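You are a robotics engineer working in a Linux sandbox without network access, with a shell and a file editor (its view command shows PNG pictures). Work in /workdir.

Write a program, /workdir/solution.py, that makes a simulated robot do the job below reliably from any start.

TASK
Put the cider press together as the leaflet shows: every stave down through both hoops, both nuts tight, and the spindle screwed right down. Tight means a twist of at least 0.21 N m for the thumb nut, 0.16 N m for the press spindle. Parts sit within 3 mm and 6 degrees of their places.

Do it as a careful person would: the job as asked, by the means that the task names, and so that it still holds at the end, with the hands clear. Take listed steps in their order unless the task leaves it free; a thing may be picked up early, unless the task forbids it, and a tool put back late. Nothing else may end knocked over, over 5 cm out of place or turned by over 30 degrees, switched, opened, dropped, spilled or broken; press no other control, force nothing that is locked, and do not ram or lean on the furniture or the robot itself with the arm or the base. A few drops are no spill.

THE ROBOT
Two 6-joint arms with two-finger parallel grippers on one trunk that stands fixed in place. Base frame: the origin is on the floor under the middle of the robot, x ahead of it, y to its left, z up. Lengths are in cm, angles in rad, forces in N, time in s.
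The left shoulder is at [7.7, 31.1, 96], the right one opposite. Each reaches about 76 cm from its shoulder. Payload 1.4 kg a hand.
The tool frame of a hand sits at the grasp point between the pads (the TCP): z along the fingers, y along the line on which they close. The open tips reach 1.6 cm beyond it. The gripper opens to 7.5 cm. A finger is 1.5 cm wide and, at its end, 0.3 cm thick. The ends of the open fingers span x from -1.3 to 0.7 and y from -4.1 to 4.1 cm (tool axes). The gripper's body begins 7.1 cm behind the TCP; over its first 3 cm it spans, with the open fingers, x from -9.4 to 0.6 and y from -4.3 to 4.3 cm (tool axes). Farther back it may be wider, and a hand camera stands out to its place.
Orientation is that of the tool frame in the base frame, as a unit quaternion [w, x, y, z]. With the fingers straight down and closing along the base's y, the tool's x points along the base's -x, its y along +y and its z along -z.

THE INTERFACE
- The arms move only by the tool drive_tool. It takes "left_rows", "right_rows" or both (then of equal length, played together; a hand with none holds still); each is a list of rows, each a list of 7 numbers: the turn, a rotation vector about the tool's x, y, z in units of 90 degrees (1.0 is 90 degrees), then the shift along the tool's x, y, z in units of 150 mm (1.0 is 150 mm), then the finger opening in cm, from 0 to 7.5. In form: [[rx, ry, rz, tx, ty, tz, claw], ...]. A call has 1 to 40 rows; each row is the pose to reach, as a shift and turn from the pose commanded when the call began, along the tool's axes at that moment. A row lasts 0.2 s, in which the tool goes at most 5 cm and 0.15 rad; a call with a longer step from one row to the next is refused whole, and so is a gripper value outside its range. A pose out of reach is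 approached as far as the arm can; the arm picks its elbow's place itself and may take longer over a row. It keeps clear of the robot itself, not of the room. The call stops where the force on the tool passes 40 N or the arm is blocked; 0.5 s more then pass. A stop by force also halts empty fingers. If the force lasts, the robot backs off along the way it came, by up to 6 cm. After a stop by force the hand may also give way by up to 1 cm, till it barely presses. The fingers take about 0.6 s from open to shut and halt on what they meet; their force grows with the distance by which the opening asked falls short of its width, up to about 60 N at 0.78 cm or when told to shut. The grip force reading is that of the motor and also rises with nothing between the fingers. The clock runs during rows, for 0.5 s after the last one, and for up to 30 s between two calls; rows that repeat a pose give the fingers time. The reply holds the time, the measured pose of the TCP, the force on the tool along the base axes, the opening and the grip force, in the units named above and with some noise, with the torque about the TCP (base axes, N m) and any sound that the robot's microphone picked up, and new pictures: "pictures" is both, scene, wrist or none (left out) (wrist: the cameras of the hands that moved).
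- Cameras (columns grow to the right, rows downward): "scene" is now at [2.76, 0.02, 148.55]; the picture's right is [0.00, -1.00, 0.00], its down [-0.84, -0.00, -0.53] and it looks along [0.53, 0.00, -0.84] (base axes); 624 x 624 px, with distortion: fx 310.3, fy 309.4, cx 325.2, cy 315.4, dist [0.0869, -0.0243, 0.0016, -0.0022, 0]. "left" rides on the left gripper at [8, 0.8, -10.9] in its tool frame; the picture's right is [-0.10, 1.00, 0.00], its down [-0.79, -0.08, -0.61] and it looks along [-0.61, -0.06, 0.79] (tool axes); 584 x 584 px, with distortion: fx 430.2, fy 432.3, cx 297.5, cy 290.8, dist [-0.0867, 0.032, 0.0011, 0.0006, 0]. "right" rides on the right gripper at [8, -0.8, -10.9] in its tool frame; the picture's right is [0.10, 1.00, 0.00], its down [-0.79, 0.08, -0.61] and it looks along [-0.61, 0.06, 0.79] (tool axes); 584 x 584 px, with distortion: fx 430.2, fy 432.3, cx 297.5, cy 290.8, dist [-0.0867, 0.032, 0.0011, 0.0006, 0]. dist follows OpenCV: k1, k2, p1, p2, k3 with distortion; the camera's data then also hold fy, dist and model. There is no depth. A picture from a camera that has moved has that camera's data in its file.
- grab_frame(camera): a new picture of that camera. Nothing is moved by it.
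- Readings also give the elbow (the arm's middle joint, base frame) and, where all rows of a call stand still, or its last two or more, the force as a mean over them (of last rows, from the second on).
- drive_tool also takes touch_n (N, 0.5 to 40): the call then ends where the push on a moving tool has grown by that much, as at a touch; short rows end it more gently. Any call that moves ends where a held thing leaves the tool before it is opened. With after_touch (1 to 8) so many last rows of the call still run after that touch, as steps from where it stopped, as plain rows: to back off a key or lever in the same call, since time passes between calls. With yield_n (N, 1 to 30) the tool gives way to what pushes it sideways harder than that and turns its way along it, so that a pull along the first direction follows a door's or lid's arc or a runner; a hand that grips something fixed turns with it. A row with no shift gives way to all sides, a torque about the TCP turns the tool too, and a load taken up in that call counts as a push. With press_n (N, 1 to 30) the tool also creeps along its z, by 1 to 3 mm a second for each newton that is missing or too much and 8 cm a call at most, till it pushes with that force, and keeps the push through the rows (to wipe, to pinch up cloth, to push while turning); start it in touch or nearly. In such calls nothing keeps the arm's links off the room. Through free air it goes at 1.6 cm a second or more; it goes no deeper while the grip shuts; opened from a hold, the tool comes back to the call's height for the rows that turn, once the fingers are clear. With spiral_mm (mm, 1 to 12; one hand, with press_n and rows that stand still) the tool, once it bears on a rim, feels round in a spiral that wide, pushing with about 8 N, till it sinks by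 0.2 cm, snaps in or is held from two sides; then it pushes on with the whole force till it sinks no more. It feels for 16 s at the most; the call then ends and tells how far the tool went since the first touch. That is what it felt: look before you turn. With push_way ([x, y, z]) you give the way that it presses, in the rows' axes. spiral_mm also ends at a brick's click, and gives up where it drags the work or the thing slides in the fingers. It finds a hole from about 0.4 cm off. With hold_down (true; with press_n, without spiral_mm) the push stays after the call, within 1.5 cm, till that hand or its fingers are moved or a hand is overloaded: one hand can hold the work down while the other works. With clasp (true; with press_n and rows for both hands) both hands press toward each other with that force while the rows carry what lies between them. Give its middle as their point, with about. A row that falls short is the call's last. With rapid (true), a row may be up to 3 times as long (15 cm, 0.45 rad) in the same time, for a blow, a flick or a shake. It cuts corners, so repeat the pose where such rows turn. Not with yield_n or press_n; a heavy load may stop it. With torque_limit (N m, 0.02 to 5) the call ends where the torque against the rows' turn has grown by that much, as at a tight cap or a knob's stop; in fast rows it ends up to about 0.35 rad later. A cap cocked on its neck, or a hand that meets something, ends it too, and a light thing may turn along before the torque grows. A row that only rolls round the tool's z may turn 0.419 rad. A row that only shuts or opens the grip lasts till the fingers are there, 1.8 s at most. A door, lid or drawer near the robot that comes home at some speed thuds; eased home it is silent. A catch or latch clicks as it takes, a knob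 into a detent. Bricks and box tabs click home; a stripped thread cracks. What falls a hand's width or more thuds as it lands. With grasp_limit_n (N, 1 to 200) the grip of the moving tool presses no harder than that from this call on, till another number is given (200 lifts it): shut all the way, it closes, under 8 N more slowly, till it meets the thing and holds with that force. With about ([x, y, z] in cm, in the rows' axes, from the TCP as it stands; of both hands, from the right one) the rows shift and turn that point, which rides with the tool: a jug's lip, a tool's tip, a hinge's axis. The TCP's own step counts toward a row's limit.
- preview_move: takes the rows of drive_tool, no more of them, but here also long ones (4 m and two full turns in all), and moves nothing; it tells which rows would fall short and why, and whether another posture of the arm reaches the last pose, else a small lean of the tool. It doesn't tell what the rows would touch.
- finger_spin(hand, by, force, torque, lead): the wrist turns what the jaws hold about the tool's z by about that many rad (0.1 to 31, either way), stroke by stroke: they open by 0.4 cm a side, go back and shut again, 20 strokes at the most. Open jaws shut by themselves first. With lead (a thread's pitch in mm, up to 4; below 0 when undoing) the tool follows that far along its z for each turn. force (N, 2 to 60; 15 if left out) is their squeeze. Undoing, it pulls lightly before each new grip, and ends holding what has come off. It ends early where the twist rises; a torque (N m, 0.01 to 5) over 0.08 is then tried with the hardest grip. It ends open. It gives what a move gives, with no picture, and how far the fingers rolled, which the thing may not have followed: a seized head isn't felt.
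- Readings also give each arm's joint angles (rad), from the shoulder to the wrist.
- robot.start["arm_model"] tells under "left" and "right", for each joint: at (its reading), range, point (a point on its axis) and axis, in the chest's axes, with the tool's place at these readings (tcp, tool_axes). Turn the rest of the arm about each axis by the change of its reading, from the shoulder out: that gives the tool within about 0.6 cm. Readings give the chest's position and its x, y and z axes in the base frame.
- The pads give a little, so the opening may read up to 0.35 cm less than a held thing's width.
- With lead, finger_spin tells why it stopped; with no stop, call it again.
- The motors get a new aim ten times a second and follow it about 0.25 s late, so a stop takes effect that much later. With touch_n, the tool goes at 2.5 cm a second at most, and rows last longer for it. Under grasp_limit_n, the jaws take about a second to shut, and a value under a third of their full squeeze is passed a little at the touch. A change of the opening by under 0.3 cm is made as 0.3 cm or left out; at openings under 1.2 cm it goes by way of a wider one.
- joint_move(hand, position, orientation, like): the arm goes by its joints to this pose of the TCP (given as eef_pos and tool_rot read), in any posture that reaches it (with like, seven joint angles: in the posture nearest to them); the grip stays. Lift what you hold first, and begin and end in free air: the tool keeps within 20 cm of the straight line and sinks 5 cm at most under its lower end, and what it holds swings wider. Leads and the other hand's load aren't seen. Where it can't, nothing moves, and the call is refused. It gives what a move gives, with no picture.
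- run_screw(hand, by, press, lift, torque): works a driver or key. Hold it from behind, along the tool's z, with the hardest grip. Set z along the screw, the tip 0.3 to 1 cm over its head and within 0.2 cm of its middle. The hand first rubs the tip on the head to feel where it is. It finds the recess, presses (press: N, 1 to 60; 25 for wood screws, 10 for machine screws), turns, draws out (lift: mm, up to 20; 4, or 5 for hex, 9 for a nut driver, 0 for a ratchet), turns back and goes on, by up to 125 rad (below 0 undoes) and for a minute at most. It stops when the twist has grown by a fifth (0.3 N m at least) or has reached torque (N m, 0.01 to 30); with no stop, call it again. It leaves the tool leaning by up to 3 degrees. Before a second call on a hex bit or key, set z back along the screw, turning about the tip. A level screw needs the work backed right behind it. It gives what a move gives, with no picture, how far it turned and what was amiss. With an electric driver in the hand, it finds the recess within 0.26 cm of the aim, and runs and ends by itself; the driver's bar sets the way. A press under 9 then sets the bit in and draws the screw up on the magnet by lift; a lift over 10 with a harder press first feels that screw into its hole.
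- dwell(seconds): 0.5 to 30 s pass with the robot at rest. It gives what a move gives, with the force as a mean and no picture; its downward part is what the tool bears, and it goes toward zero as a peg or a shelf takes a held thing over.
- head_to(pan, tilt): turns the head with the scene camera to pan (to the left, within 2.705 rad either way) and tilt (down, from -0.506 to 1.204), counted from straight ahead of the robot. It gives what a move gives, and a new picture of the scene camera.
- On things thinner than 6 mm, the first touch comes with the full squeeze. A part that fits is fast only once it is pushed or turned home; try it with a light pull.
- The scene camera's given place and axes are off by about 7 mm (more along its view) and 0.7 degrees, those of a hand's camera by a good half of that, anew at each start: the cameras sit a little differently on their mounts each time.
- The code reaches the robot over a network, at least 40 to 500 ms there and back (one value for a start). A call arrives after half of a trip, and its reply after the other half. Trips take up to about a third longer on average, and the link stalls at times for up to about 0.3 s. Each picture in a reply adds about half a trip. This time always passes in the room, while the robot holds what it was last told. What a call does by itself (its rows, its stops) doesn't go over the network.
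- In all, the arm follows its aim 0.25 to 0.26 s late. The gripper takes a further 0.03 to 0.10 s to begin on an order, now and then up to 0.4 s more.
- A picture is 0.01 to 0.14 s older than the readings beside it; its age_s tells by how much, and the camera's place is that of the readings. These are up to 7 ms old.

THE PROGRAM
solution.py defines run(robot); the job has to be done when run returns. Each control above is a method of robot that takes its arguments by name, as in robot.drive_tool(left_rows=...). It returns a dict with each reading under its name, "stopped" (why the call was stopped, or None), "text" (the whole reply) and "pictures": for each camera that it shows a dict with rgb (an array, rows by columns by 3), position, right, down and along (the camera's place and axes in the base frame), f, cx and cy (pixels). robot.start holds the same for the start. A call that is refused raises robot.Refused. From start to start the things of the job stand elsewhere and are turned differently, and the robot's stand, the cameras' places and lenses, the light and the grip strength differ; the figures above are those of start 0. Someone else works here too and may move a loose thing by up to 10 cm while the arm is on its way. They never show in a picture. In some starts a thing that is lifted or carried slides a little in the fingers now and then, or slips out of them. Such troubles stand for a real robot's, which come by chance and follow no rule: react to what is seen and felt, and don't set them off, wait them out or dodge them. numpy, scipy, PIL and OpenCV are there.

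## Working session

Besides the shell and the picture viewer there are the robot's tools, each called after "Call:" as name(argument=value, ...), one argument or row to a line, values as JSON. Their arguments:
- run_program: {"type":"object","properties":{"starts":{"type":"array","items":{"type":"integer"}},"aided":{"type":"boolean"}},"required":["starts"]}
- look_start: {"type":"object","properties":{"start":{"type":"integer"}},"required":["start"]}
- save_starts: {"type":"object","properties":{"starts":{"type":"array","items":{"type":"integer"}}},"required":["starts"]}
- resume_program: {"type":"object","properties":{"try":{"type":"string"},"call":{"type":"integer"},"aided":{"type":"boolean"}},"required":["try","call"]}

Start 0 reads:
time_s: 0.0
left_eef_pos: [25.87, 46.32, 97.96]
left_tool_rot: [-0.002, -0.001, 1.0, 0.002]
left_wrist_force: [-0.7, 1.0, 0.3]
left_ft_torque: [0.01, -0.02, -0.01]
left_gripper_width: 7.5
left_grip_force: 0.0
left_joint angles: [-0.588, 0.077, 0.0, 1.747, 1.318, 1.576, -0.586]
left_elbow: [9.39, 32.2, 122.3]
right_eef_pos: [26.26, -46.06, 97.88]
right_tool_rot: [-0.001, 0.004, 1.0, -0.004]
right_wrist_force: [0.3, -0.7, -0.1]
right_ft_torque: [-0.02, 0.04, 0.01]
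right_gripper_width: 7.5
right_grip_force: 0.0
right_joint angles: [-0.574, 0.08, 0.0, 1.747, 1.311, 1.58, -0.565]
right_elbow: [9.52, -32.2, 122.29]
chest position: [0.0, -0.0, 96.0]
chest axes: [[1.0, 0.0, 0.0], [0.0, 1.0, 0.0], [0.0, 0.0, 1.0]]
head pan, tilt: [0.003, 1.007]
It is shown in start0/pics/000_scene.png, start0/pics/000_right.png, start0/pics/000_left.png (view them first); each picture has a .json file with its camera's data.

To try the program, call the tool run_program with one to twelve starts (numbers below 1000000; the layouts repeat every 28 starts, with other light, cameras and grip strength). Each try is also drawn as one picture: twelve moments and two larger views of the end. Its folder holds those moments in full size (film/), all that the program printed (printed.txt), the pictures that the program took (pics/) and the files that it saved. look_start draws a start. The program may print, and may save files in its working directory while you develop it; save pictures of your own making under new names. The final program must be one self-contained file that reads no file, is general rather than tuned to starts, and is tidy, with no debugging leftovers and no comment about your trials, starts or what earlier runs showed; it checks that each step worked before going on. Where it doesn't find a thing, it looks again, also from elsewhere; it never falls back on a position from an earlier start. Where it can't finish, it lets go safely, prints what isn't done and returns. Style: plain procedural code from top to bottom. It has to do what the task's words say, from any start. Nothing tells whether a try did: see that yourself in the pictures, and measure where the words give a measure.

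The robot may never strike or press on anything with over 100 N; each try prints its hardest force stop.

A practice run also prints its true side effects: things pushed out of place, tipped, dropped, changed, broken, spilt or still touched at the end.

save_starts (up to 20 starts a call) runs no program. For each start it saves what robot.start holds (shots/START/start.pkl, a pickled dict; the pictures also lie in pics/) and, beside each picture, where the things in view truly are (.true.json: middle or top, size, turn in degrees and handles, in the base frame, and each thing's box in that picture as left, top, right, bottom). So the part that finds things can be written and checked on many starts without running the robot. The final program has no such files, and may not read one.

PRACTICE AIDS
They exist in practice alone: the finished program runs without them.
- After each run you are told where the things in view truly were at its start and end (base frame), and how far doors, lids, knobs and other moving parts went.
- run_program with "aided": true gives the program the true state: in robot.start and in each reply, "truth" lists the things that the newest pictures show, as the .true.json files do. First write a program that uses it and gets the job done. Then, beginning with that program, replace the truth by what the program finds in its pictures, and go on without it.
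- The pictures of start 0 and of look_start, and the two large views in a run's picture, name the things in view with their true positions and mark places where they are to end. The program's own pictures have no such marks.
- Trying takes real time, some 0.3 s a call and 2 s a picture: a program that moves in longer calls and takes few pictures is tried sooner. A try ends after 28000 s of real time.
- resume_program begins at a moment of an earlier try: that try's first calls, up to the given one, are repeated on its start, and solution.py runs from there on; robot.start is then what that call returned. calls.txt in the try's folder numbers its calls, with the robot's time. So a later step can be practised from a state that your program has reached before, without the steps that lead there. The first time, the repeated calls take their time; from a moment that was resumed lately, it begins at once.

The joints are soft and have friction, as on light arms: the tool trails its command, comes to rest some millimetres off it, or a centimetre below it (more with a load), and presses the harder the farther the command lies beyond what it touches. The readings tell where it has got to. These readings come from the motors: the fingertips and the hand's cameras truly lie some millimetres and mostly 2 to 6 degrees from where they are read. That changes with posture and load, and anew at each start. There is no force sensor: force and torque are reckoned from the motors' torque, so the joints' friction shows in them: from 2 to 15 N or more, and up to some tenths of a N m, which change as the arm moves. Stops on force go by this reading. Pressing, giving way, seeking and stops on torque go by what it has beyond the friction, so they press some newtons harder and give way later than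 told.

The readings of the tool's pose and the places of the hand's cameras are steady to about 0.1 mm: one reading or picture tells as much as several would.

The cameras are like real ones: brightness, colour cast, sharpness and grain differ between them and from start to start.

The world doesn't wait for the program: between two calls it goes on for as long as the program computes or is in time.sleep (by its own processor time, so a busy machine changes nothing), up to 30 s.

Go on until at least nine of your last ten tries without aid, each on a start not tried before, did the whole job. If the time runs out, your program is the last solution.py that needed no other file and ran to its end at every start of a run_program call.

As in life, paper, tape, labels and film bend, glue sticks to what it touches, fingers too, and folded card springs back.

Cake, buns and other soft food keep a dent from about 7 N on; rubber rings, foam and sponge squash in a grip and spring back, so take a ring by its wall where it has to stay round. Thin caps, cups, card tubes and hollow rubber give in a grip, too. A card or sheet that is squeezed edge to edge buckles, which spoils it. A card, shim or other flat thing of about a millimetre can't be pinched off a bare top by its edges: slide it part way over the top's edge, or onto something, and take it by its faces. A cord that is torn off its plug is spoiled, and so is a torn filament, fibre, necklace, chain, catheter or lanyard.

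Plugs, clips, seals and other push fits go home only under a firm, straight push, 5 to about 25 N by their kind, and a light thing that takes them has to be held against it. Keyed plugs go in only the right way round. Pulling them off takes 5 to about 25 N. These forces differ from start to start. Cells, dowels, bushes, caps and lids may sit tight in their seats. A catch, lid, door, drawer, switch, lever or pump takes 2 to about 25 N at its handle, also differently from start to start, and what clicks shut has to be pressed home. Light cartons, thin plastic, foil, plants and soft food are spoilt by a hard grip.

```bash
cd /workdir; ls -laR . | head -50; cat start0/pics/*.json; nproc; free -g; python3 -V
```

```text
.:
total 16
drwxr-xr-x  4 agent agent 4096 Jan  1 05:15 .
drwxr-xr-x 22 root  root  4096 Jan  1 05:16 ..
drwxr-xr-x  2 agent agent 4096 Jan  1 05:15 pics
drwxr-xr-x  3 agent agent 4096 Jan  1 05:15 start0

./pics:
total 8
drwxr-xr-x 2 agent agent 4096 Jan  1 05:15 .
drwxr-xr-x 4 agent agent 4096 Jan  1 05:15 ..

./start0:
total 12
drwxr-xr-x 3 agent agent 4096 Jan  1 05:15 .
drwxr-xr-x 4 agent agent 4096 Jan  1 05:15 ..
drwxr-xr-x 2 agent agent 4096 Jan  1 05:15 pics

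./start0/pics:
total 1492
drwxr-xr-x 2 agent agent   4096 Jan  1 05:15 .
drwxr-xr-x 3 agent agent   4096 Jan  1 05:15 ..
-rw-r--r-- 1 agent agent    273 Jan  1  1970 000_left.json
-rw-r--r-- 1 agent agent 440402 Jan  1  1970 000_left.png
-rw-r--r-- 1 agent agent    273 Jan  1  1970 000_right.json
-rw-r--r-- 1 agent agent 479590 Jan  1  1970 000_right.png
-rw-r--r-- 1 agent agent    268 Jan  1  1970 000_scene.json
-rw-r--r-- 1 agent agent 578295 Jan  1  1970 000_scene.png
{"position": [17.95, 47.07, 108.99], "right": [0.0958, 0.9954, 0.002], "down": [0.7888, -0.0772, 0.6098], "along": [0.6072, -0.0568, -0.7926], "f": 430.2, "cx": 297.5, "cy": 290.8, "fy": 432.3, "dist": [-0.0867, 0.032, 0.0011, 0.0006, 0], "model": "radial", "age_s": 0.046}{"position": [18.3, -46.71, 108.9], "right": [-0.0901, 0.9959, -0.0109], "down": [0.7874, 0.0779, 0.6114], "along": [0.6098, 0.0465, -0.7912], "f": 430.2, "cx": 297.5, "cy": 290.8, "fy": 432.3, "dist": [-0.0867, 0.032, 0.0011, 0.0006, 0], "model": "radial", "age_s": 0.032}{"position": [2.76, 0.02, 148.55], "right": [0.0031, -1.0, 0.0], "down": [-0.845, -0.0026, -0.5347], "along": [0.5347, 0.0017, -0.845], "f": 310.3, "cx": 325.2, "cy": 315.4, "fy": 309.4, "dist": [0.0869, -0.0243, 0.0016, -0.0022, 0], "model": "radial", "age_s": 0.036}2
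               total        used        free      shared  buff/cache   available
Mem:               3           0           3           0           0           3
Swap:              0           0           0
Python 3.13.15
```

View /workdir/start0/pics/000_scene.png

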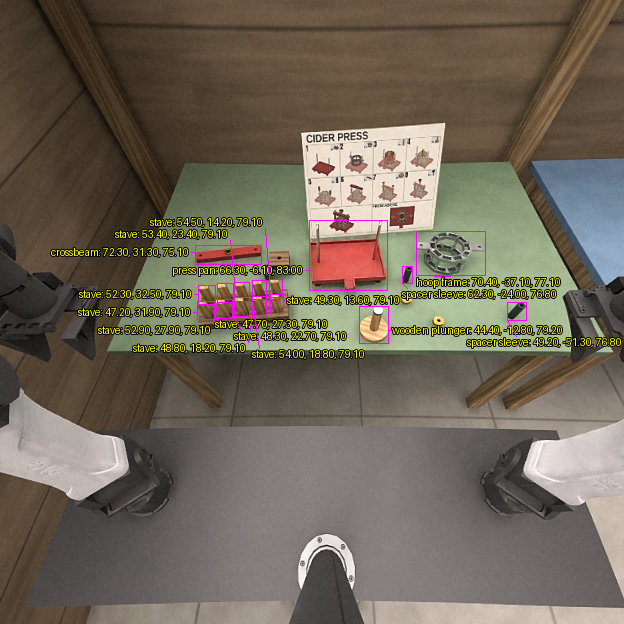

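View /workdir/start0/pics/000_right.png

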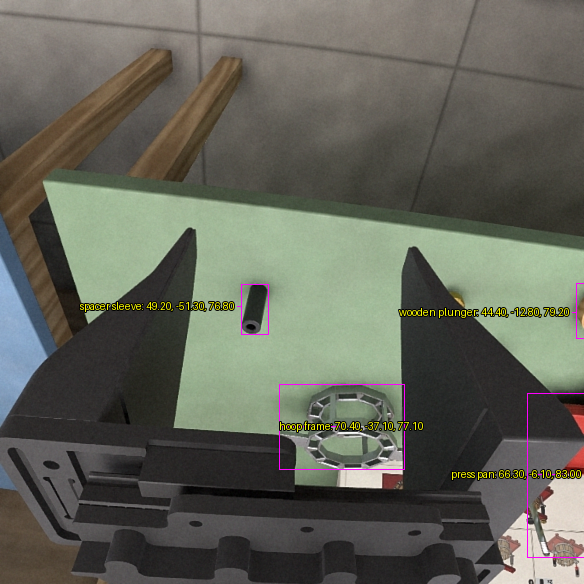

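View /workdir/start0/pics/000_left.png

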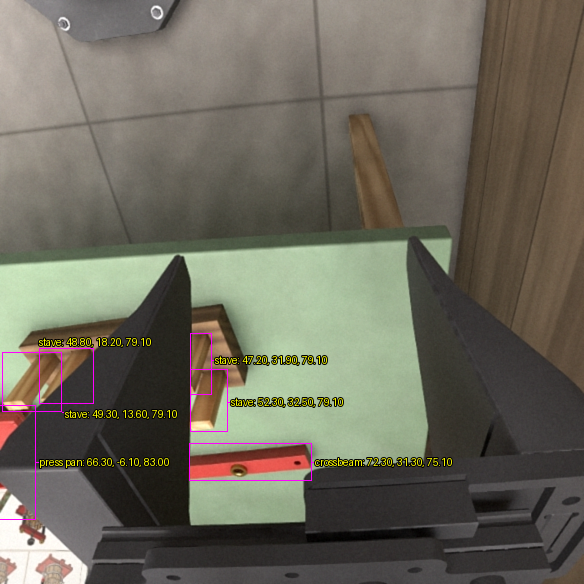

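Call:
save_starts(
  starts=[0,1,2,3,4,5,6,7,8,9,10,11,12,13,14,15,16,17,18,19],
)

```text
shots/0: start.pkl, pics/000_scene.true.json, pics/000_right.true.json, pics/000_left.true.json
shots/1: start.pkl, pics/000_scene.true.json, pics/000_right.true.json, pics/000_left.true.json
shots/2: start.pkl, pics/000_scene.true.json, pics/000_right.true.json, pics/000_left.true.json
shots/3: start.pkl, pics/000_scene.true.json, pics/000_right.true.json, pics/000_left.true.json
shots/4: start.pkl, pics/000_scene.true.json, pics/000_right.true.json, pics/000_left.true.json
shots/5: start.pkl, pics/000_scene.true.json, pics/000_right.true.json, pics/000_left.true.json
shots/6: start.pkl, pics/000_scene.true.json, pics/000_right.true.json, pics/000_left.true.json
shots/7: start.pkl, pics/000_scene.true.json, pics/000_right.true.json, pics/000_left.true.json
shots/8: start.pkl, pics/000_scene.true.json, pics/000_right.true.json, pics/000_left.true.json
shots/9: start.pkl, pics/000_scene.true.json, pics/000_right.true.json, pics/000_left.true.json
shots/10: start.pkl, pics/000_scene.true.json, pics/000_right.true.json, pics/000_left.true.json
shots/11: start.pkl, pics/000_scene.true.json, pics/000_right.true.json, pics/000_left.true.json
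shots/12: start.pkl, pics/000_scene.true.json, pics/000_right.true.json, pics/000_left.true.json
shots/13: start.pkl, pics/000_scene.true.json, pics/000_right.true.json, pics/000_left.true.json
shots/14: start.pkl, pics/000_scene.true.json, pics/000_right.true.json, pics/000_left.true.json
shots/15: start.pkl, pics/000_scene.true.json, pics/000_right.true.json, pics/000_left.true.json
shots/16: start.pkl, pics/000_scene.true.json, pics/000_right.true.json, pics/000_left.true.json
shots/17: start.pkl, pics/000_scene.true.json, pics/000_right.true.json, pics/000_left.true.json
shots/18: start.pkl, pics/000_scene.true.json, pics/000_right.true.json, pics/000_left.true.json
shots/19: start.pkl, pics/000_scene.true.json, pics/000_right.true.json, pics/000_left.true.json
```

Call:
look_start(
  start=1,
)

```text
time_s: 0.0
left_eef_pos: [24.83, 47.59, 98.03]
left_tool_rot: [0.0, -0.001, 1.0, 0.004]
left_wrist_force: [-0.7, -0.5, 0.5]
left_ft_torque: [0.02, 0.01, 0.01]
left_gripper_width: 7.5
left_grip_force: 0.1
left_joint angles: [-0.644, 0.068, 0.0, 1.756, 1.314, 1.578, -0.642]
left_elbow: [9.01, 32.29, 122.29]
right_eef_pos: [31.15, -12.24, 98.09]
right_tool_rot: [0.002, -0.001, 1.0, 0.0]
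right_wrist_force: [-0.3, -0.7, -0.4]
right_ft_torque: [-0.02, -0.01, -0.02]
right_gripper_width: 7.5
right_grip_force: 0.2
right_joint angles: [0.543, 0.276, 0.0, 1.506, 1.356, 1.573, 0.539]
right_elbow: [13.9, -25.3, 121.42]
chest position: [-0.01, 0.01, 96.01]
chest axes: [[1.0, 0.0, 0.0], [0.0, 1.0, 0.0], [0.0, 0.0, 1.0]]
head pan, tilt: [-0.014, 0.897]
pictures: runs/002_start1/pics/000_scene.png, runs/002_start1/pics/000_right.png, runs/002_start1/pics/000_left.png
```

```bash
cd /workdir; cat shots/0/pics/000_scene.true.json; echo; python3 -c "
import pickle
s=pickle.load(open('shots/0/start.pkl','rb'))
for k,v in s.items():
    if k=='pictures':
        for c,p in v.items(): print(c,{a:(b if a!='rgb' else b.shape) for a,b in p.items()})
    else: print(k,v)
"; ls shots/0/pics; pip list 2>/dev/null
```

```text
{"time_s": 0.0, "things": [{"name": "press pan", "centre": [66.3, -6.1, 83.0], "size": [22.0, 18.8, 18.0], "yaw": -86.0, "tilt": 0, "foot_top_z": [74.0, 92.0], "box": [309, 220, 387, 290]}, {"name": "hoop frame", "centre": [70.4, -37.1, 77.1], "size": [19.6, 12.6, 6.2], "yaw": 87.0, "tilt": 0, "foot_top_z": [74.0, 80.2], "box": [416, 231, 485, 275]}, {"name": "stave", "centre": [47.2, 31.9, 79.1], "size": [2.3, 1.2, 9.0], "yaw": -83.0, "tilt": 0, "foot_top_z": [74.6, 83.6], "box": [197, 301, 214, 319]}, {"name": "stave", "centre": [47.7, 27.3, 79.1], "size": [2.3, 1.2, 9.0], "yaw": -83.0, "tilt": 0, "foot_top_z": [74.6, 83.6], "box": [215, 299, 232, 318]}, {"name": "stave", "centre": [48.3, 22.7, 79.1], "size": [2.3, 1.2, 9.0], "yaw": -83.0, "tilt": 0, "foot_top_z": [74.6, 83.6], "box": [234, 297, 249, 316]}, {"name": "stave", "centre": [48.8, 18.2, 79.1], "size": [2.3, 1.2, 9.0], "yaw": -83.0, "tilt": 0, "foot_top_z": [74.6, 83.6], "box": [252, 296, 266,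 315]}, {"name": "stave", "centre": [49.3, 13.6, 79.1], "size": [2.3, 1.2, 9.0], "yaw": -83.0, "tilt": 0, "foot_top_z": [74.6, 83.6], "box": [270, 294, 283, 313]}, {"name": "stave", "centre": [52.3, 32.5, 79.1], "size": [2.3, 1.2, 9.0], "yaw": -83.0, "tilt": 0, "foot_top_z": [74.6, 83.6], "box": [198, 285, 215, 304]}, {"name": "stave", "centre": [52.9, 27.9, 79.1], "size": [2.3, 1.2, 9.0], "yaw": -83.0, "tilt": 0, "foot_top_z": [74.6, 83.6], "box": [217, 283, 233, 302]}, {"name": "stave", "centre": [53.4, 23.4, 79.1], "size": [2.3, 1.2, 9.0], "yaw": -83.0, "tilt": 0, "foot_top_z": [74.6, 83.6], "box": [234, 282, 249, 301]}, {"name": "stave", "centre": [54.0, 18.8, 79.1], "size": [2.3, 1.2, 9.0], "yaw": -83.0, "tilt": 0, "foot_top_z": [74.6, 83.6], "box": [252, 280, 266, 299]}, {"name": "stave", "centre": [54.5, 14.2, 79.1], "size": [2.3, 1.2, 9.0], "yaw": -83.0, "tilt": 0, "foot_top_z": [74.6, 83.6], "box": [269, 279, 282, 297]}, {"name": "wooden plunger", "centre": [44.4, -12.8, 79.2], "size": [7.8, 7.8, 10.5], "yaw": -105.0, "tilt": 0, "foot_top_z": [74.0, 84.5], "box": [359, 306, 388, 343]}, {"name": "crossbeam", "centre": [72.3, 31.3, 75.1], "size": [20.0, 3.2, 2.3], "yaw": -80.0, "tilt": 0, "foot_top_z": [74.0, 76.3], "box": [195, 245, 261, 264]}, {"name": "spacer sleeve", "centre": [62.3, -24.0, 76.8], "size": [2.0, 1.9, 5.6], "yaw": -54.0, "tilt": 0, "foot_top_z": [74.0, 79.6], "box": [402, 266, 412, 283]}, {"name": "spacer sleeve", "centre": [49.2, -51.3, 76.8], "size": [2.0, 1.9, 5.6], "yaw": 119.0, "tilt": 0, "foot_top_z": [74.0, 79.6], "box": [507, 302, 526, 320]}]}
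stopped None
text time_s: 0.0
left_eef_pos: [25.87, 46.32, 97.96]
left_tool_rot: [-0.002, -0.001, 1.0, 0.002]
left_wrist_force: [-0.7, 1.0, 0.3]
left_ft_torque: [0.01, -0.02, -0.01]
left_gripper_width: 7.5
left_grip_force: 0.0
left_joint angles: [-0.588, 0.077, 0.0, 1.747, 1.318, 1.576, -0.586]
left_elbow: [9.39, 32.2, 122.3]
right_eef_pos: [26.26, -46.06, 97.88]
right_tool_rot: [-0.001, 0.004, 1.0, -0.004]
right_wrist_force: [0.3, -0.7, -0.1]
right_ft_torque: [-0.02, 0.04, 0.01]
right_gripper_width: 7.5
right_grip_force: 0.0
right_joint angles: [-0.574, 0.08, 0.0, 1.747, 1.311, 1.58, -0.565]
right_elbow: [9.52, -32.2, 122.29]
chest position: [0.0, -0.0, 96.0]
chest axes: [[1.0, 0.0, 0.0], [0.0, 1.0, 0.0], [0.0, 0.0, 1.0]]
head pan, tilt: [0.003, 1.007]
time_s 0.0
left_eef_pos [25.87, 46.32, 97.96]
left_tool_rot [-0.002, -0.001, 1.0, 0.002]
left_wrist_force [-0.7, 1.0, 0.3]
left_ft_torque [0.01, -0.02, -0.01]
left_gripper_width 7.5
left_grip_force 0.0
left_joint angles [-0.588, 0.077, 0.0, 1.747, 1.318, 1.576, -0.586]
left_elbow [9.39, 32.2, 122.3]
right_eef_pos [26.26, -46.06, 97.88]
right_tool_rot [-0.001, 0.004, 1.0, -0.004]
right_wrist_force [0.3, -0.7, -0.1]
right_ft_torque [-0.02, 0.04, 0.01]
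right_gripper_width 7.5
right_grip_force 0.0
right_joint angles [-0.574, 0.08, 0.0, 1.747, 1.311, 1.58, -0.565]
right_elbow [9.52, -32.2, 122.29]
chest position [0.0, -0.0, 96.0]
chest axes [[1.0, 0.0, 0.0], [0.0, 1.0, 0.0], [0.0, 0.0, 1.0]]
head pan, tilt [0.003, 1.007]
scene {'position': array([2.7600e+00, 2.0000e-02, 1.4855e+02]), 'right': array([ 0.0031, -1.    ,  0.    ]), 'down': array([-0.845 , -0.0026, -0.5347]), 'along': array([ 0.5347,  0.0017, -0.845 ]), 'f': 310.3, 'cx': 325.2, 'cy': 315.4, 'fy': 309.4, 'dist': array([ 0.0869, -0.0243,  0.0016, -0.0022,  0.    ]), 'model': 'radial', 'age_s': 0.036, 'rgb': (624, 624, 3)}
right {'position': array([ 18.3 , -46.71, 108.9 ]), 'right': array([-0.0901,  0.9959, -0.0109]), 'down': array([0.7874, 0.0779, 0.6114]), 'along': array([ 0.6098,  0.0465, -0.7912]), 'f': 430.2, 'cx': 297.5, 'cy': 290.8, 'fy': 432.3, 'dist': array([-0.0867,  0.032 ,  0.0011,  0.0006,  0.    ]), 'model': 'radial', 'age_s': 0.032, 'rgb': (584, 584, 3)}
left {'position': array([ 17.95,  47.07, 108.99]), 'right': array([0.0958, 0.9954, 0.002 ]), 'down': array([ 0.7888, -0.0772,  0.6098]), 'along': array([ 0.6072, -0.0568, -0.7926]), 'f': 430.2, 'cx': 297.5, 'cy': 290.8, 'fy': 432.3, 'dist': array([-0.0867,  0.032 ,  0.0011,  0.0006,  0.    ]), 'model': 'radial', 'age_s': 0.046, 'rgb': (584, 584, 3)}
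arm_model {'left': {'at': [-0.5887, 0.07767, 0.0, 1.7476, 1.3172, 1.57638, -0.5873], 'range': [[-2.58309, 3.01942], [-1.53589, 2.05949], [0.0, 0.0], [0.03491, 3.05433], [-1.53589, 1.53589], [0.03491, 3.10669], [-2.05949, 2.05949]], 'point': [[6.0, 30.0, -4.09], [7.66, 31.11, 0.0], [7.66, 31.11, 0.0], [9.37, 32.25, 26.32], [30.34, 46.25, 25.96], [33.62, 48.44, 18.55], [30.32, 46.26, 15.03]], 'axis': [[0.0, 0.0, -1.0], [-0.5553, 0.8317, 0.0], [0.0, 0.0, 0.0], [-0.5553, 0.8317, 0.0], [-0.5553, 0.8317, 0.0], [0.8317, 0.5553, -0.0009], [0.0039, -0.0041, 1.0]], 'slides': [False, False, False, False, False, False, False], 'tcp': [25.87, 46.31, 1.95], 'tool_axes': [[-1.0, -0.0015, 0.0039], [-0.0015, 1.0, 0.0041], [-0.0039, 0.0041, -1.0]]}, 'right': {'at': [-0.57334, 0.08081, 0.0, 1.7462, 1.31057, 1.57935, -0.56566], 'range': [[-2.58309, 3.01942], [-1.53589, 2.05949], [0.0, 0.0], [0.03491, 3.05433], [-1.53589, 1.53589], [0.03491, 3.10669], [-2.05949, 2.05949]], 'point': [[6.0, -30.0, -4.09], [7.68, -31.08, 0.0], [7.68, -31.08, 0.0], [9.47, -32.24, 26.31], [30.66, -45.92, 25.91], [34.0, -48.08, 18.52], [30.68, -45.97, 14.98]], 'axis': [[0.0, 0.0, 1.0], [0.5425, 0.8401, 0.0], [0.0, 0.0, 0.0], [0.5425, 0.8401, 0.0], [0.5425, 0.8401, 0.0], [-0.84, 0.5425, -0.004], [-0.0012, -0.0094, -1.0]], 'slides': [False, False, False, False, False, False, False], 'tcp': [26.26, -46.06, 1.88], 'tool_axes': [[-1.0, 0.0077, 0.0012], [0.0077, 0.9999, -0.0094], [-0.0012, -0.0094, -1.0]]}}
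000_left.json
000_left.png
000_left.true.json
000_right.json
000_right.png
000_right.true.json
000_scene.json
000_scene.png
000_scene.true.json
```

View /workdir/runs/002_start1/pics/000_scene.png

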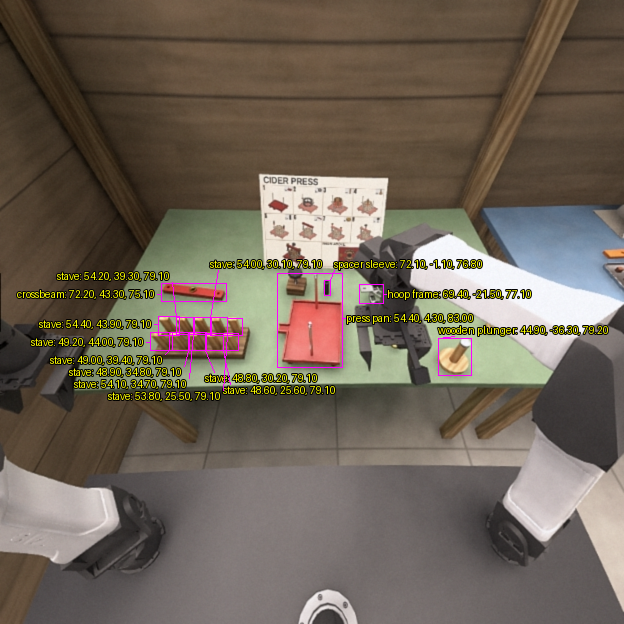

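Call:
save_starts(
  starts=[20,21,22,23,24,25,26,27],
)

```text
shots/20: start.pkl, pics/000_scene.true.json, pics/000_right.true.json, pics/000_left.true.json
shots/21: start.pkl, pics/000_scene.true.json, pics/000_right.true.json, pics/000_left.true.json
shots/22: start.pkl, pics/000_scene.true.json, pics/000_right.true.json, pics/000_left.true.json
shots/23: start.pkl, pics/000_scene.true.json, pics/000_right.true.json, pics/000_left.true.json
shots/24: start.pkl, pics/000_scene.true.json, pics/000_right.true.json, pics/000_left.true.json
shots/25: start.pkl, pics/000_scene.true.json, pics/000_right.true.json, pics/000_left.true.json
shots/26: start.pkl, pics/000_scene.true.json, pics/000_right.true.json, pics/000_left.true.json
shots/27: start.pkl, pics/000_scene.true.json, pics/000_right.true.json, pics/000_left.true.json
```

```bash
cd /workdir; mkdir -p v; cat > montage.py <<'E'
import pickle, numpy as np, cv2, json
from PIL import Image
for g in range(4):
    tiles=[]
    for i in range(g*8,min(28,g*8+8)):
        s=pickle.load(open(f'shots/{i}/start.pkl','rb'))
        im=s['pictures']['scene']['rgb'][100:420,80:580].copy()
        im=cv2.resize(im,None,fx=1.5,fy=1.5,interpolation=cv2.INTER_CUBIC)
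        cv2.putText(im,str(i),(10,30),0,1,(255,255,0),2)
        tiles.append(im)
    while len(tiles)%2: tiles.append(tiles[0]*0)
    rows=[np.hstack(tiles[k:k+2]) for k in range(0,len(tiles),2)]
    Image.fromarray(np.vstack(rows)).save(f'v/m{g}.png')
E
sleep 20; python3 montage.py; python3 -c "
import json
for i in range(28):
    t={}
    for c in ['scene','left','right']:
        for th in json.load(open(f'shots/{i}/pics/000_{c}.true.json'))['things']:
            t[(th['name'],tuple(th['centre']))]=th
    print(i)
    st=[v for k,v in t.items() if k[0]=='stave']
    print('  staves',len(st),[round(sum(s['centre'][j] for s in st)/len(st),1) for j in range(3)],st[0]['size'],st[0]['yaw'])
    for k,v in t.items():
        if k[0]!='stave': print('  ',v['name'],v['centre'],v['size'],v['yaw'],v['foot_top_z'])
"
```

```text
0
  staves 10 [50.8, 23.1, 79.1] [2.3, 1.2, 9.0] -83.0
   press pan [66.3, -6.1, 83.0] [22.0, 18.8, 18.0] -86.0 [74.0, 92.0]
   hoop frame [70.4, -37.1, 77.1] [19.6, 12.6, 6.2] 87.0 [74.0, 80.2]
   wooden plunger [44.4, -12.8, 79.2] [7.8, 7.8, 10.5] -105.0 [74.0, 84.5]
   crossbeam [72.3, 31.3, 75.1] [20.0, 3.2, 2.3] -80.0 [74.0, 76.3]
   spacer sleeve [62.3, -24.0, 76.8] [2.0, 1.9, 5.6] -54.0 [74.0, 79.6]
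   spacer sleeve [49.2, -51.3, 76.8] [2.0, 1.9, 5.6] 119.0 [74.0, 79.6]
1
  staves 10 [51.5, 34.8, 79.1] [2.3, 1.2, 9.0] -92.0
   press pan [54.4, 4.3, 83.0] [22.0, 18.8, 18.0] 176.0 [74.0, 92.0]
   hoop frame [69.4, -21.5, 77.1] [19.6, 12.6, 6.2] -83.0 [74.0, 80.2]
   wooden plunger [44.9, -36.3, 79.2] [7.8, 7.8, 10.5] 137.0 [74.0, 84.5]
   crossbeam [72.2, 43.3, 75.1] [20.0, 3.2, 2.3] 80.0 [74.0, 76.3]
   spacer sleeve [72.1, -1.1, 76.8] [2.0, 1.9, 5.6] 12.0 [74.0, 79.6]
   spacer sleeve [58.4, -15.6, 76.8] [2.0, 1.9, 5.6] 165.0 [74.0, 79.6]
2
  staves 10 [46.2, 30.3, 79.1] [2.3, 1.2, 9.0] -89.0
   press pan [63.2, -1.1, 83.0] [22.0, 18.8, 18.0] -100.0 [74.0, 92.0]
   hoop frame [70.1, -30.7, 77.1] [19.6, 12.6, 6.2] 134.0 [74.0, 80.2]
   wooden plunger [44.6, -44.7, 79.2] [7.8, 7.8, 10.5] 18.0 [74.0, 84.5]
   crossbeam [62.6, 26.2, 75.1] [20.0, 3.2, 2.3] -78.0 [74.0, 76.3]
   spacer sleeve [54.6, -17.6, 76.8] [2.0, 1.9, 5.6] -55.0 [74.0, 79.6]
   spacer sleeve [49.2, -13.7, 76.8] [2.0, 1.9, 5.6] -81.0 [74.0, 79.6]
3
  staves 10 [41.5, 34.7, 79.1] [2.3, 1.2, 9.0] -95.0
   press pan [55.1, 0.4, 83.0] [22.0, 18.8, 18.0] -173.0 [74.0, 92.0]
   hoop frame [63.2, -27.6, 77.1] [19.6, 12.6, 6.2] 93.0 [74.0, 80.2]
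   wooden plunger [41.0, -32.1, 79.2] [7.8, 7.8, 10.5] 77.0 [74.0, 84.5]
   crossbeam [53.0, 23.1, 75.1] [20.0, 3.2, 2.3] -79.0 [74.0, 76.3]
   spacer sleeve [53.2, -33.4, 76.8] [2.0, 1.9, 5.6] -95.0 [74.0, 79.6]
   spacer sleeve [33.6, -22.9, 76.8] [2.0, 1.9, 5.6] 154.0 [74.0, 79.6]
4
  staves 10 [49.6, 25.9, 79.1] [2.3, 1.2, 9.0] -87.0
   press pan [64.9, -1.3, 83.0] [22.0, 18.8, 18.0] -88.0 [74.0, 92.0]
   hoop frame [65.2, -25.3, 77.1] [19.6, 12.6, 6.2] -102.0 [74.0, 80.2]
   wooden plunger [44.9, -11.3, 79.2] [7.8, 7.8, 10.5] -39.0 [74.0, 84.5]
   crossbeam [72.4, 40.6, 75.1] [20.0, 3.2, 2.3] -70.0 [74.0, 76.3]
   spacer sleeve [79.6, -13.2, 76.8] [2.0, 1.9, 5.6] -77.0 [74.0, 79.6]
   spacer sleeve [42.3, -26.8, 76.8] [2.0, 1.9, 5.6] 47.0 [74.0, 79.6]
5
  staves 10 [47.4, 28.6, 79.1] [2.3, 1.2, 9.0] -101.0
   press pan [56.4, -4.0, 83.0] [22.0, 18.8, 18.0] -94.0 [74.0, 92.0]
   hoop frame [58.0, -34.1, 77.1] [19.6, 12.6, 6.2] -82.0 [74.0, 80.2]
   wooden plunger [37.8, -10.8, 79.2] [7.8, 7.8, 10.5] -138.0 [74.0, 84.5]
   crossbeam [68.3, 30.0, 75.1] [20.0, 3.2, 2.3] -44.0 [74.0, 76.3]
   spacer sleeve [40.3, -21.6, 76.8] [2.0, 1.9, 5.6] 114.0 [74.0, 79.6]
   spacer sleeve [46.7, -26.3, 76.8] [2.0, 1.9, 5.6] 145.0 [74.0, 79.6]
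6
  staves 10 [48.1, 24.6, 79.1] [2.3, 1.2, 9.0] -87.0
   press pan [64.1, -8.5, 83.0] [22.0, 18.8, 18.0] -91.0 [74.0, 92.0]
   hoop frame [71.1, -36.7, 77.1] [19.6, 12.6, 6.2] 94.0 [74.0, 80.2]
   wooden plunger [44.5, -14.7, 79.2] [7.8, 7.8, 10.5] 79.0 [74.0, 84.5]
   crossbeam [71.1, 23.9, 75.1] [20.0, 3.2, 2.3] 20.0 [74.0, 76.3]
   spacer sleeve [71.1, -54.0, 76.8] [2.0, 1.9, 5.6] -153.0 [74.0, 79.6]
   spacer sleeve [59.6, -42.0, 76.8] [2.0, 1.9, 5.6] 83.0 [74.0, 79.6]
7
  staves 10 [51.7, 31.8, 79.1] [2.3, 1.2, 9.0] -83.0
   press pan [54.5, 2.9, 83.0] [22.0, 18.8, 18.0] -25.0 [74.0, 92.0]
   hoop frame [67.9, -21.1, 77.1] [19.6, 12.6, 6.2] 180.0 [74.0, 80.2]
   wooden plunger [48.6, -17.3, 79.2] [7.8, 7.8, 10.5] -84.0 [74.0, 84.5]
   crossbeam [68.0, 39.3, 75.1] [20.0, 3.2, 2.3] -44.0 [74.0, 76.3]
   spacer sleeve [45.7, -37.1, 76.8] [2.0, 1.9, 5.6] 109.0 [74.0, 79.6]
   spacer sleeve [63.9, -35.7, 76.8] [2.0, 1.9, 5.6] 26.0 [74.0, 79.6]
8
  staves 10 [50.5, 32.5, 79.1] [2.3, 1.2, 9.0] -86.0
   press pan [68.6, 1.2, 83.0] [22.0, 18.8, 18.0] 83.0 [74.0, 92.0]
   hoop frame [57.9, -22.2, 77.1] [19.6, 12.6, 6.2] -175.0 [74.0, 80.2]
   wooden plunger [49.8, 13.3, 79.2] [7.8, 7.8, 10.5] -74.0 [74.0, 84.5]
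   crossbeam [68.3, 36.9, 75.1] [20.0, 3.2, 2.3] -17.0 [74.0, 76.3]
   spacer sleeve [40.5, -28.5, 76.8] [2.0, 1.9, 5.6] 95.0 [74.0, 79.6]
   thumb nut [50.0, -36.5, 74.8] [3.0, 3.0, 1.6] 65.0 [74.0, 75.6]
9
  staves 10 [51.1, 31.7, 79.1] [2.3, 1.2, 9.0] -100.0
   press pan [63.9, 3.1, 83.0] [22.0, 18.8, 18.0] -89.0 [74.0, 92.0]
   hoop frame [78.5, -29.5, 77.1] [19.6, 12.6, 6.2] -111.0 [74.0, 80.2]
   wooden plunger [48.4, 4.9, 79.2] [7.8, 7.8, 10.5] 8.0 [74.0, 84.5]
   crossbeam [63.7, 26.9, 75.1] [20.0, 3.2, 2.3] 99.0 [74.0, 76.3]
   spacer sleeve [63.6, -33.4, 76.8] [2.0, 1.9, 5.6] 58.0 [74.0, 79.6]
   spacer sleeve [47.4, -10.6, 76.8] [2.0, 1.9, 5.6] 103.0 [74.0, 79.6]
10
  staves 10 [50.3, 20.4, 79.1] [2.3, 1.2, 9.0] -93.0
   press pan [67.7, -13.7, 83.0] [22.0, 18.8, 18.0] -86.0 [74.0, 92.0]
   hoop frame [69.3, -46.2, 77.1] [19.6, 12.6, 6.2] 9.0 [74.0, 80.2]
   wooden plunger [48.0, -0.9, 79.2] [7.8, 7.8, 10.5] 145.0 [74.0, 84.5]
   crossbeam [73.6, 25.6, 75.1] [20.0, 3.2, 2.3] -127.0 [74.0, 76.3]
   spacer sleeve [55.1, -48.1, 76.8] [2.0, 1.9, 5.6] 22.0 [74.0, 79.6]
   spacer sleeve [47.4, -13.0, 76.8] [2.0, 1.9, 5.6] -175.0 [74.0, 79.6]
11
  staves 10 [53.4, -12.5, 79.1] [2.3, 1.2, 9.0] -145.0
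   press pan [42.6, -40.3, 83.0] [22.0, 18.8, 18.0] -57.0 [74.0, 92.0]
   hoop frame [29.6, -63.2, 77.1] [19.6, 12.6, 6.2] -144.0 [74.0, 80.2]
   wooden plunger [21.1, -45.2, 79.2] [7.8, 7.8, 10.5] 173.0 [74.0, 84.5]
   crossbeam [71.9, -15.0, 75.1] [20.0, 3.2, 2.3] -133.0 [74.0, 76.3]
   spacer sleeve [16.3, -70.7, 76.8] [2.0, 1.9, 5.6] 126.0 [74.0, 79.6]
   spacer sleeve [4.8, -64.0, 76.8] [2.0, 1.9, 5.6] -139.0 [74.0, 79.6]
12
  staves 10 [42.4, 46.4, 79.1] [2.3, 1.2, 9.0] -90.0
   press pan [47.6, 22.0, 83.0] [22.0, 18.8, 18.0] -179.0 [74.0, 92.0]
   hoop frame [65.5, -11.2, 77.1] [19.6, 12.6, 6.2] 100.0 [74.0, 80.2]
   wooden plunger [49.8, 5.5, 79.2] [7.8, 7.8, 10.5] 16.0 [74.0, 84.5]
   crossbeam [65.6, 52.0, 75.1] [20.0, 3.2, 2.3] -152.0 [74.0, 76.3]
   spacer sleeve [38.3, -24.7, 76.8] [2.0, 1.9, 5.6] -22.0 [74.0, 79.6]
   spacer sleeve [52.5, -6.5, 76.8] [2.0, 1.9, 5.6] -39.0 [74.0, 79.6]
13
  staves 10 [40.7, 32.0, 79.1] [2.3, 1.2, 9.0] -89.0
   press pan [55.3, 1.5, 83.0] [22.0, 18.8, 18.0] 179.0 [74.0, 92.0]
   hoop frame [66.6, -38.8, 77.1] [19.6, 12.6, 6.2] -43.0 [74.0, 80.2]
   wooden plunger [35.7, -12.3, 79.2] [7.8, 7.8, 10.5] 8.0 [74.0, 84.5]
   crossbeam [59.4, 32.6, 75.1] [20.0, 3.2, 2.3] 168.0 [74.0, 76.3]
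   spacer sleeve [61.8, -17.3, 76.8] [2.0, 1.9, 5.6] -39.0 [74.0, 79.6]
   spacer sleeve [42.1, -39.6, 76.8] [2.0, 1.9, 5.6] 5.0 [74.0, 79.6]
14
  staves 10 [50.9, 12.6, 79.1] [2.3, 1.2, 9.0] -93.0
   press pan [58.9, -12.4, 83.0] [22.0, 18.8, 18.0] 1.0 [74.0, 92.0]
   hoop frame [67.9, -52.5, 77.1] [19.6, 12.6, 6.2] -97.0 [74.0, 80.2]
   wooden plunger [48.1, -33.8, 79.2] [7.8, 7.8, 10.5] -15.0 [74.0, 84.5]
   crossbeam [68.9, 25.1, 75.1] [20.0, 3.2, 2.3] 95.0 [74.0, 76.3]
   spacer sleeve [51.4, -46.5, 76.8] [2.0, 1.9, 5.6] -1.0 [74.0, 79.6]
   spacer sleeve [64.3, -38.7, 76.8] [2.0, 1.9, 5.6] 88.0 [74.0, 79.6]
15
  staves 10 [48.2, 22.1, 79.1] [2.3, 1.2, 9.0] -79.0
   press pan [57.7, -4.6, 83.0] [22.0, 18.8, 18.0] -13.0 [74.0, 92.0]
   hoop frame [67.8, -28.5, 77.1] [19.6, 12.6, 6.2] -90.0 [74.0, 80.2]
   wooden plunger [47.7, -28.5, 79.2] [7.8, 7.8, 10.5] -97.0 [74.0, 84.5]
   crossbeam [70.3, 25.4, 75.1] [20.0, 3.2, 2.3] -6.0 [74.0, 76.3]
   spacer sleeve [44.7, -47.6, 76.8] [2.0, 1.9, 5.6] -54.0 [74.0, 79.6]
   spacer sleeve [46.0, -38.9, 76.8] [2.0, 1.9, 5.6] -86.0 [74.0, 79.6]
16
  staves 10 [50.5, 27.8, 79.1] [2.3, 1.2, 9.0] -86.0
   press pan [50.2, -0.7, 83.0] [22.0, 18.8, 18.0] -74.0 [74.0, 92.0]
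   hoop frame [63.6, -28.0, 77.1] [19.6, 12.6, 6.2] -56.0 [74.0, 80.2]
   wooden plunger [44.0, -20.9, 79.2] [7.8, 7.8, 10.5] 79.0 [74.0, 84.5]
   crossbeam [75.1, 32.9, 75.1] [20.0, 3.2, 2.3] 42.0 [74.0, 76.3]
   spacer sleeve [45.9, -49.5, 76.8] [2.0, 1.9, 5.6] 123.0 [74.0, 79.6]
   spacer sleeve [40.0, -32.2, 76.8] [2.0, 1.9, 5.6] -2.0 [74.0, 79.6]
17
  staves 10 [53.0, 20.5, 79.1] [2.3, 1.2, 9.0] -86.0
   press pan [65.1, -7.2, 83.0] [22.0, 18.8, 18.0] -160.0 [74.0, 92.0]
   hoop frame [64.3, -36.4, 77.1] [19.6, 12.6, 6.2] -99.0 [74.0, 80.2]
   wooden plunger [48.8, -27.3, 79.2] [7.8, 7.8, 10.5] 143.0 [74.0, 84.5]
   crossbeam [69.8, 26.0, 75.1] [20.0, 3.2, 2.3] -120.0 [74.0, 76.3]
   spacer sleeve [77.4, -32.8, 76.8] [2.0, 1.9, 5.6] -56.0 [74.0, 79.6]
   spacer sleeve [48.4, -45.9, 76.8] [2.0, 1.9, 5.6] -157.0 [74.0, 79.6]
18
  staves 10 [49.1, 21.6, 79.1] [2.3, 1.2, 9.0] -94.0
   press pan [54.1, -2.8, 83.0] [22.0, 18.8, 18.0] 175.0 [74.0, 92.0]
   hoop frame [68.8, -38.6, 77.1] [19.6, 12.6, 6.2] -84.0 [74.0, 80.2]
   wooden plunger [47.8, -23.1, 79.2] [7.8, 7.8, 10.5] -17.0 [74.0, 84.5]
   crossbeam [75.5, 30.3, 75.1] [20.0, 3.2, 2.3] -143.0 [74.0, 76.3]
   spacer sleeve [70.9, -15.6, 76.8] [2.0, 1.9, 5.6] 98.0 [74.0, 79.6]
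   spacer sleeve [42.1, -33.3, 76.8] [2.0, 1.9, 5.6] 147.0 [74.0, 79.6]
19
  staves 10 [34.6, 29.9, 79.1] [2.3, 1.2, 9.0] -91.0
   press pan [49.1, -1.7, 83.0] [22.0, 18.8, 18.0] -90.0 [74.0, 92.0]
   hoop frame [53.0, -26.6, 77.1] [19.6, 12.6, 6.2] 112.0 [74.0, 80.2]
   wooden plunger [31.5, -18.6, 79.2] [7.8, 7.8, 10.5] -178.0 [74.0, 84.5]
   crossbeam [63.5, 28.6, 75.1] [20.0, 3.2, 2.3] -179.0 [74.0, 76.3]
   spacer sleeve [39.6, -19.8, 76.8] [2.0, 1.9, 5.6] 111.0 [74.0, 79.6]
   spacer sleeve [28.8, -40.7, 76.8] [2.0, 1.9, 5.6] 63.0 [74.0, 79.6]
20
  staves 10 [46.2, 31.2, 79.1] [2.3, 1.2, 9.0] -95.0
   press pan [46.8, 0.0, 83.0] [22.0, 18.8, 18.0] -94.0 [74.0, 92.0]
   wooden plunger [51.6, -29.5, 79.2] [7.8, 7.8, 10.5] -116.0 [74.0, 84.5]
   crossbeam [65.4, 29.3, 75.1] [20.0, 3.2, 2.3] 5.0 [74.0, 76.3]
   spacer sleeve [65.2, -12.3, 76.8] [2.0, 1.9, 5.6] -150.0 [74.0, 79.6]
   spacer sleeve [60.8, -5.2, 76.8] [2.0, 1.9, 5.6] -138.0 [74.0, 79.6]
   thumb nut [40.8, -38.2, 74.8] [3.0, 3.0, 1.6] -170.0 [74.0, 75.6]
21
  staves 10 [48.3, 18.8, 79.1] [2.3, 1.2, 9.0] -84.0
   press pan [64.9, -7.1, 83.0] [22.0, 18.8, 18.0] -96.0 [74.0, 92.0]
   hoop frame [73.8, -42.9, 77.1] [19.6, 12.6, 6.2] -152.0 [74.0, 80.2]
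   wooden plunger [55.5, -27.8, 79.2] [7.8, 7.8, 10.5] 78.0 [74.0, 84.5]
   crossbeam [76.3, 26.0, 75.1] [20.0, 3.2, 2.3] 60.0 [74.0, 76.3]
   spacer sleeve [50.1, -11.0, 76.8] [2.0, 1.9, 5.6] -158.0 [74.0, 79.6]
   spacer sleeve [52.8, -45.2, 76.8] [2.0, 1.9, 5.6] 170.0 [74.0, 79.6]
22
  staves 10 [39.3, 42.0, 79.1] [2.3, 1.2, 9.0] -88.0
   press pan [45.1, 7.0, 83.0] [22.0, 18.8, 18.0] -83.0 [74.0, 92.0]
   hoop frame [55.4, -29.9, 77.1] [19.6, 12.6, 6.2] -100.0 [74.0, 80.2]
   wooden plunger [34.1, -13.1, 79.2] [7.8, 7.8, 10.5] -85.0 [74.0, 84.5]
   crossbeam [26.5, 8.4, 75.1] [20.0, 3.2, 2.3] 90.0 [74.0, 76.3]
   spacer sleeve [32.6, -31.6, 76.8] [2.0, 1.9, 5.6] -50.0 [74.0, 79.6]
   spacer sleeve [26.5, -12.8, 76.8] [2.0, 1.9, 5.6] 81.0 [74.0, 79.6]
23
  staves 10 [46.2, 31.3, 79.1] [2.3, 1.2, 9.0] -78.0
   press pan [47.1, -3.0, 83.0] [22.0, 18.8, 18.0] -90.0 [74.0, 92.0]
   hoop frame [61.6, -40.3, 77.1] [19.6, 12.6, 6.2] -76.0 [74.0, 80.2]
   wooden plunger [35.2, -21.3, 79.2] [7.8, 7.8, 10.5] -129.0 [74.0, 84.5]
   crossbeam [32.4, 12.7, 75.1] [20.0, 3.2, 2.3] -82.0 [74.0, 76.3]
   spacer sleeve [36.2, -40.7, 76.8] [2.0, 1.9, 5.6] 70.0 [74.0, 79.6]
   spacer sleeve [33.1, -11.8, 76.8] [2.0, 1.9, 5.6] 108.0 [74.0, 79.6]
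24
  staves 10 [45.2, 22.4, 79.1] [2.3, 1.2, 9.0] -64.0
   press pan [61.8, -6.9, 83.0] [22.0, 18.8, 18.0] 73.0 [74.0, 92.0]
   hoop frame [64.5, -32.8, 77.1] [19.6, 12.6, 6.2] -101.0 [74.0, 80.2]
   wooden plunger [41.4, -28.4, 79.2] [7.8, 7.8, 10.5] -2.0 [74.0, 84.5]
   crossbeam [59.5, 26.7, 75.1] [20.0, 3.2, 2.3] -86.0 [74.0, 76.3]
   spacer sleeve [57.0, -49.9, 76.8] [2.0, 1.9, 5.6] 100.0 [74.0, 79.6]
   spacer sleeve [46.1, -4.3, 76.8] [2.0, 1.9, 5.6] -84.0 [74.0, 79.6]
25
  staves 10 [46.4, 38.4, 79.1] [2.3, 1.2, 9.0] -93.0
   press pan [60.4, 8.7, 83.0] [22.0, 18.8, 18.0] -28.0 [74.0, 92.0]
   hoop frame [72.0, -18.3, 77.1] [19.6, 12.6, 6.2] -88.0 [74.0, 80.2]
   wooden plunger [56.0, -25.0, 79.2] [7.8, 7.8, 10.5] 65.0 [74.0, 84.5]
   crossbeam [71.1, 45.7, 75.1] [20.0, 3.2, 2.3] -95.0 [74.0, 76.3]
   spacer sleeve [49.9, -7.6, 76.8] [2.0, 1.9, 5.6] 164.0 [74.0, 79.6]
   spacer sleeve [53.7, -15.6, 76.8] [2.0, 1.9, 5.6] -140.0 [74.0, 79.6]
26
  staves 10 [43.2, 59.5, 79.1] [2.3, 1.2, 9.0] -80.0
   press pan [59.7, 29.0, 83.0] [22.0, 18.8, 18.0] -26.0 [74.0, 92.0]
   hoop frame [64.9, 2.6, 77.1] [19.6, 12.6, 6.2] -77.0 [74.0, 80.2]
   wooden plunger [48.9, 8.3, 79.2] [7.8, 7.8, 10.5] -4.0 [74.0, 84.5]
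   crossbeam [67.3, 68.7, 75.1] [20.0, 3.2, 2.3] 90.0 [74.0, 76.3]
   spacer sleeve [37.9, 22.1, 76.8] [2.0, 1.9, 5.6] -75.0 [74.0, 79.6]
   spacer sleeve [42.3, 35.3, 76.8] [2.0, 1.9, 5.6] 74.0 [74.0, 79.6]
27
  staves 10 [48.9, 38.3, 79.1] [2.3, 1.2, 9.0] -80.0
   press pan [52.3, 8.3, 83.0] [22.0, 18.8, 18.0] 74.0 [74.0, 92.0]
   hoop frame [63.6, -16.8, 77.1] [19.6, 12.6, 6.2] 178.0 [74.0, 80.2]
   wooden plunger [46.3, -15.9, 79.2] [7.8, 7.8, 10.5] 64.0 [74.0, 84.5]
   crossbeam [71.3, 45.1, 75.1] [20.0, 3.2, 2.3] 19.0 [74.0, 76.3]
   spacer sleeve [42.3, -32.8, 76.8] [2.0, 1.9, 5.6] -44.0 [74.0, 79.6]
   spacer sleeve [63.8, -34.6, 76.8] [2.0, 1.9, 5.6] 79.0 [74.0, 79.6]
```

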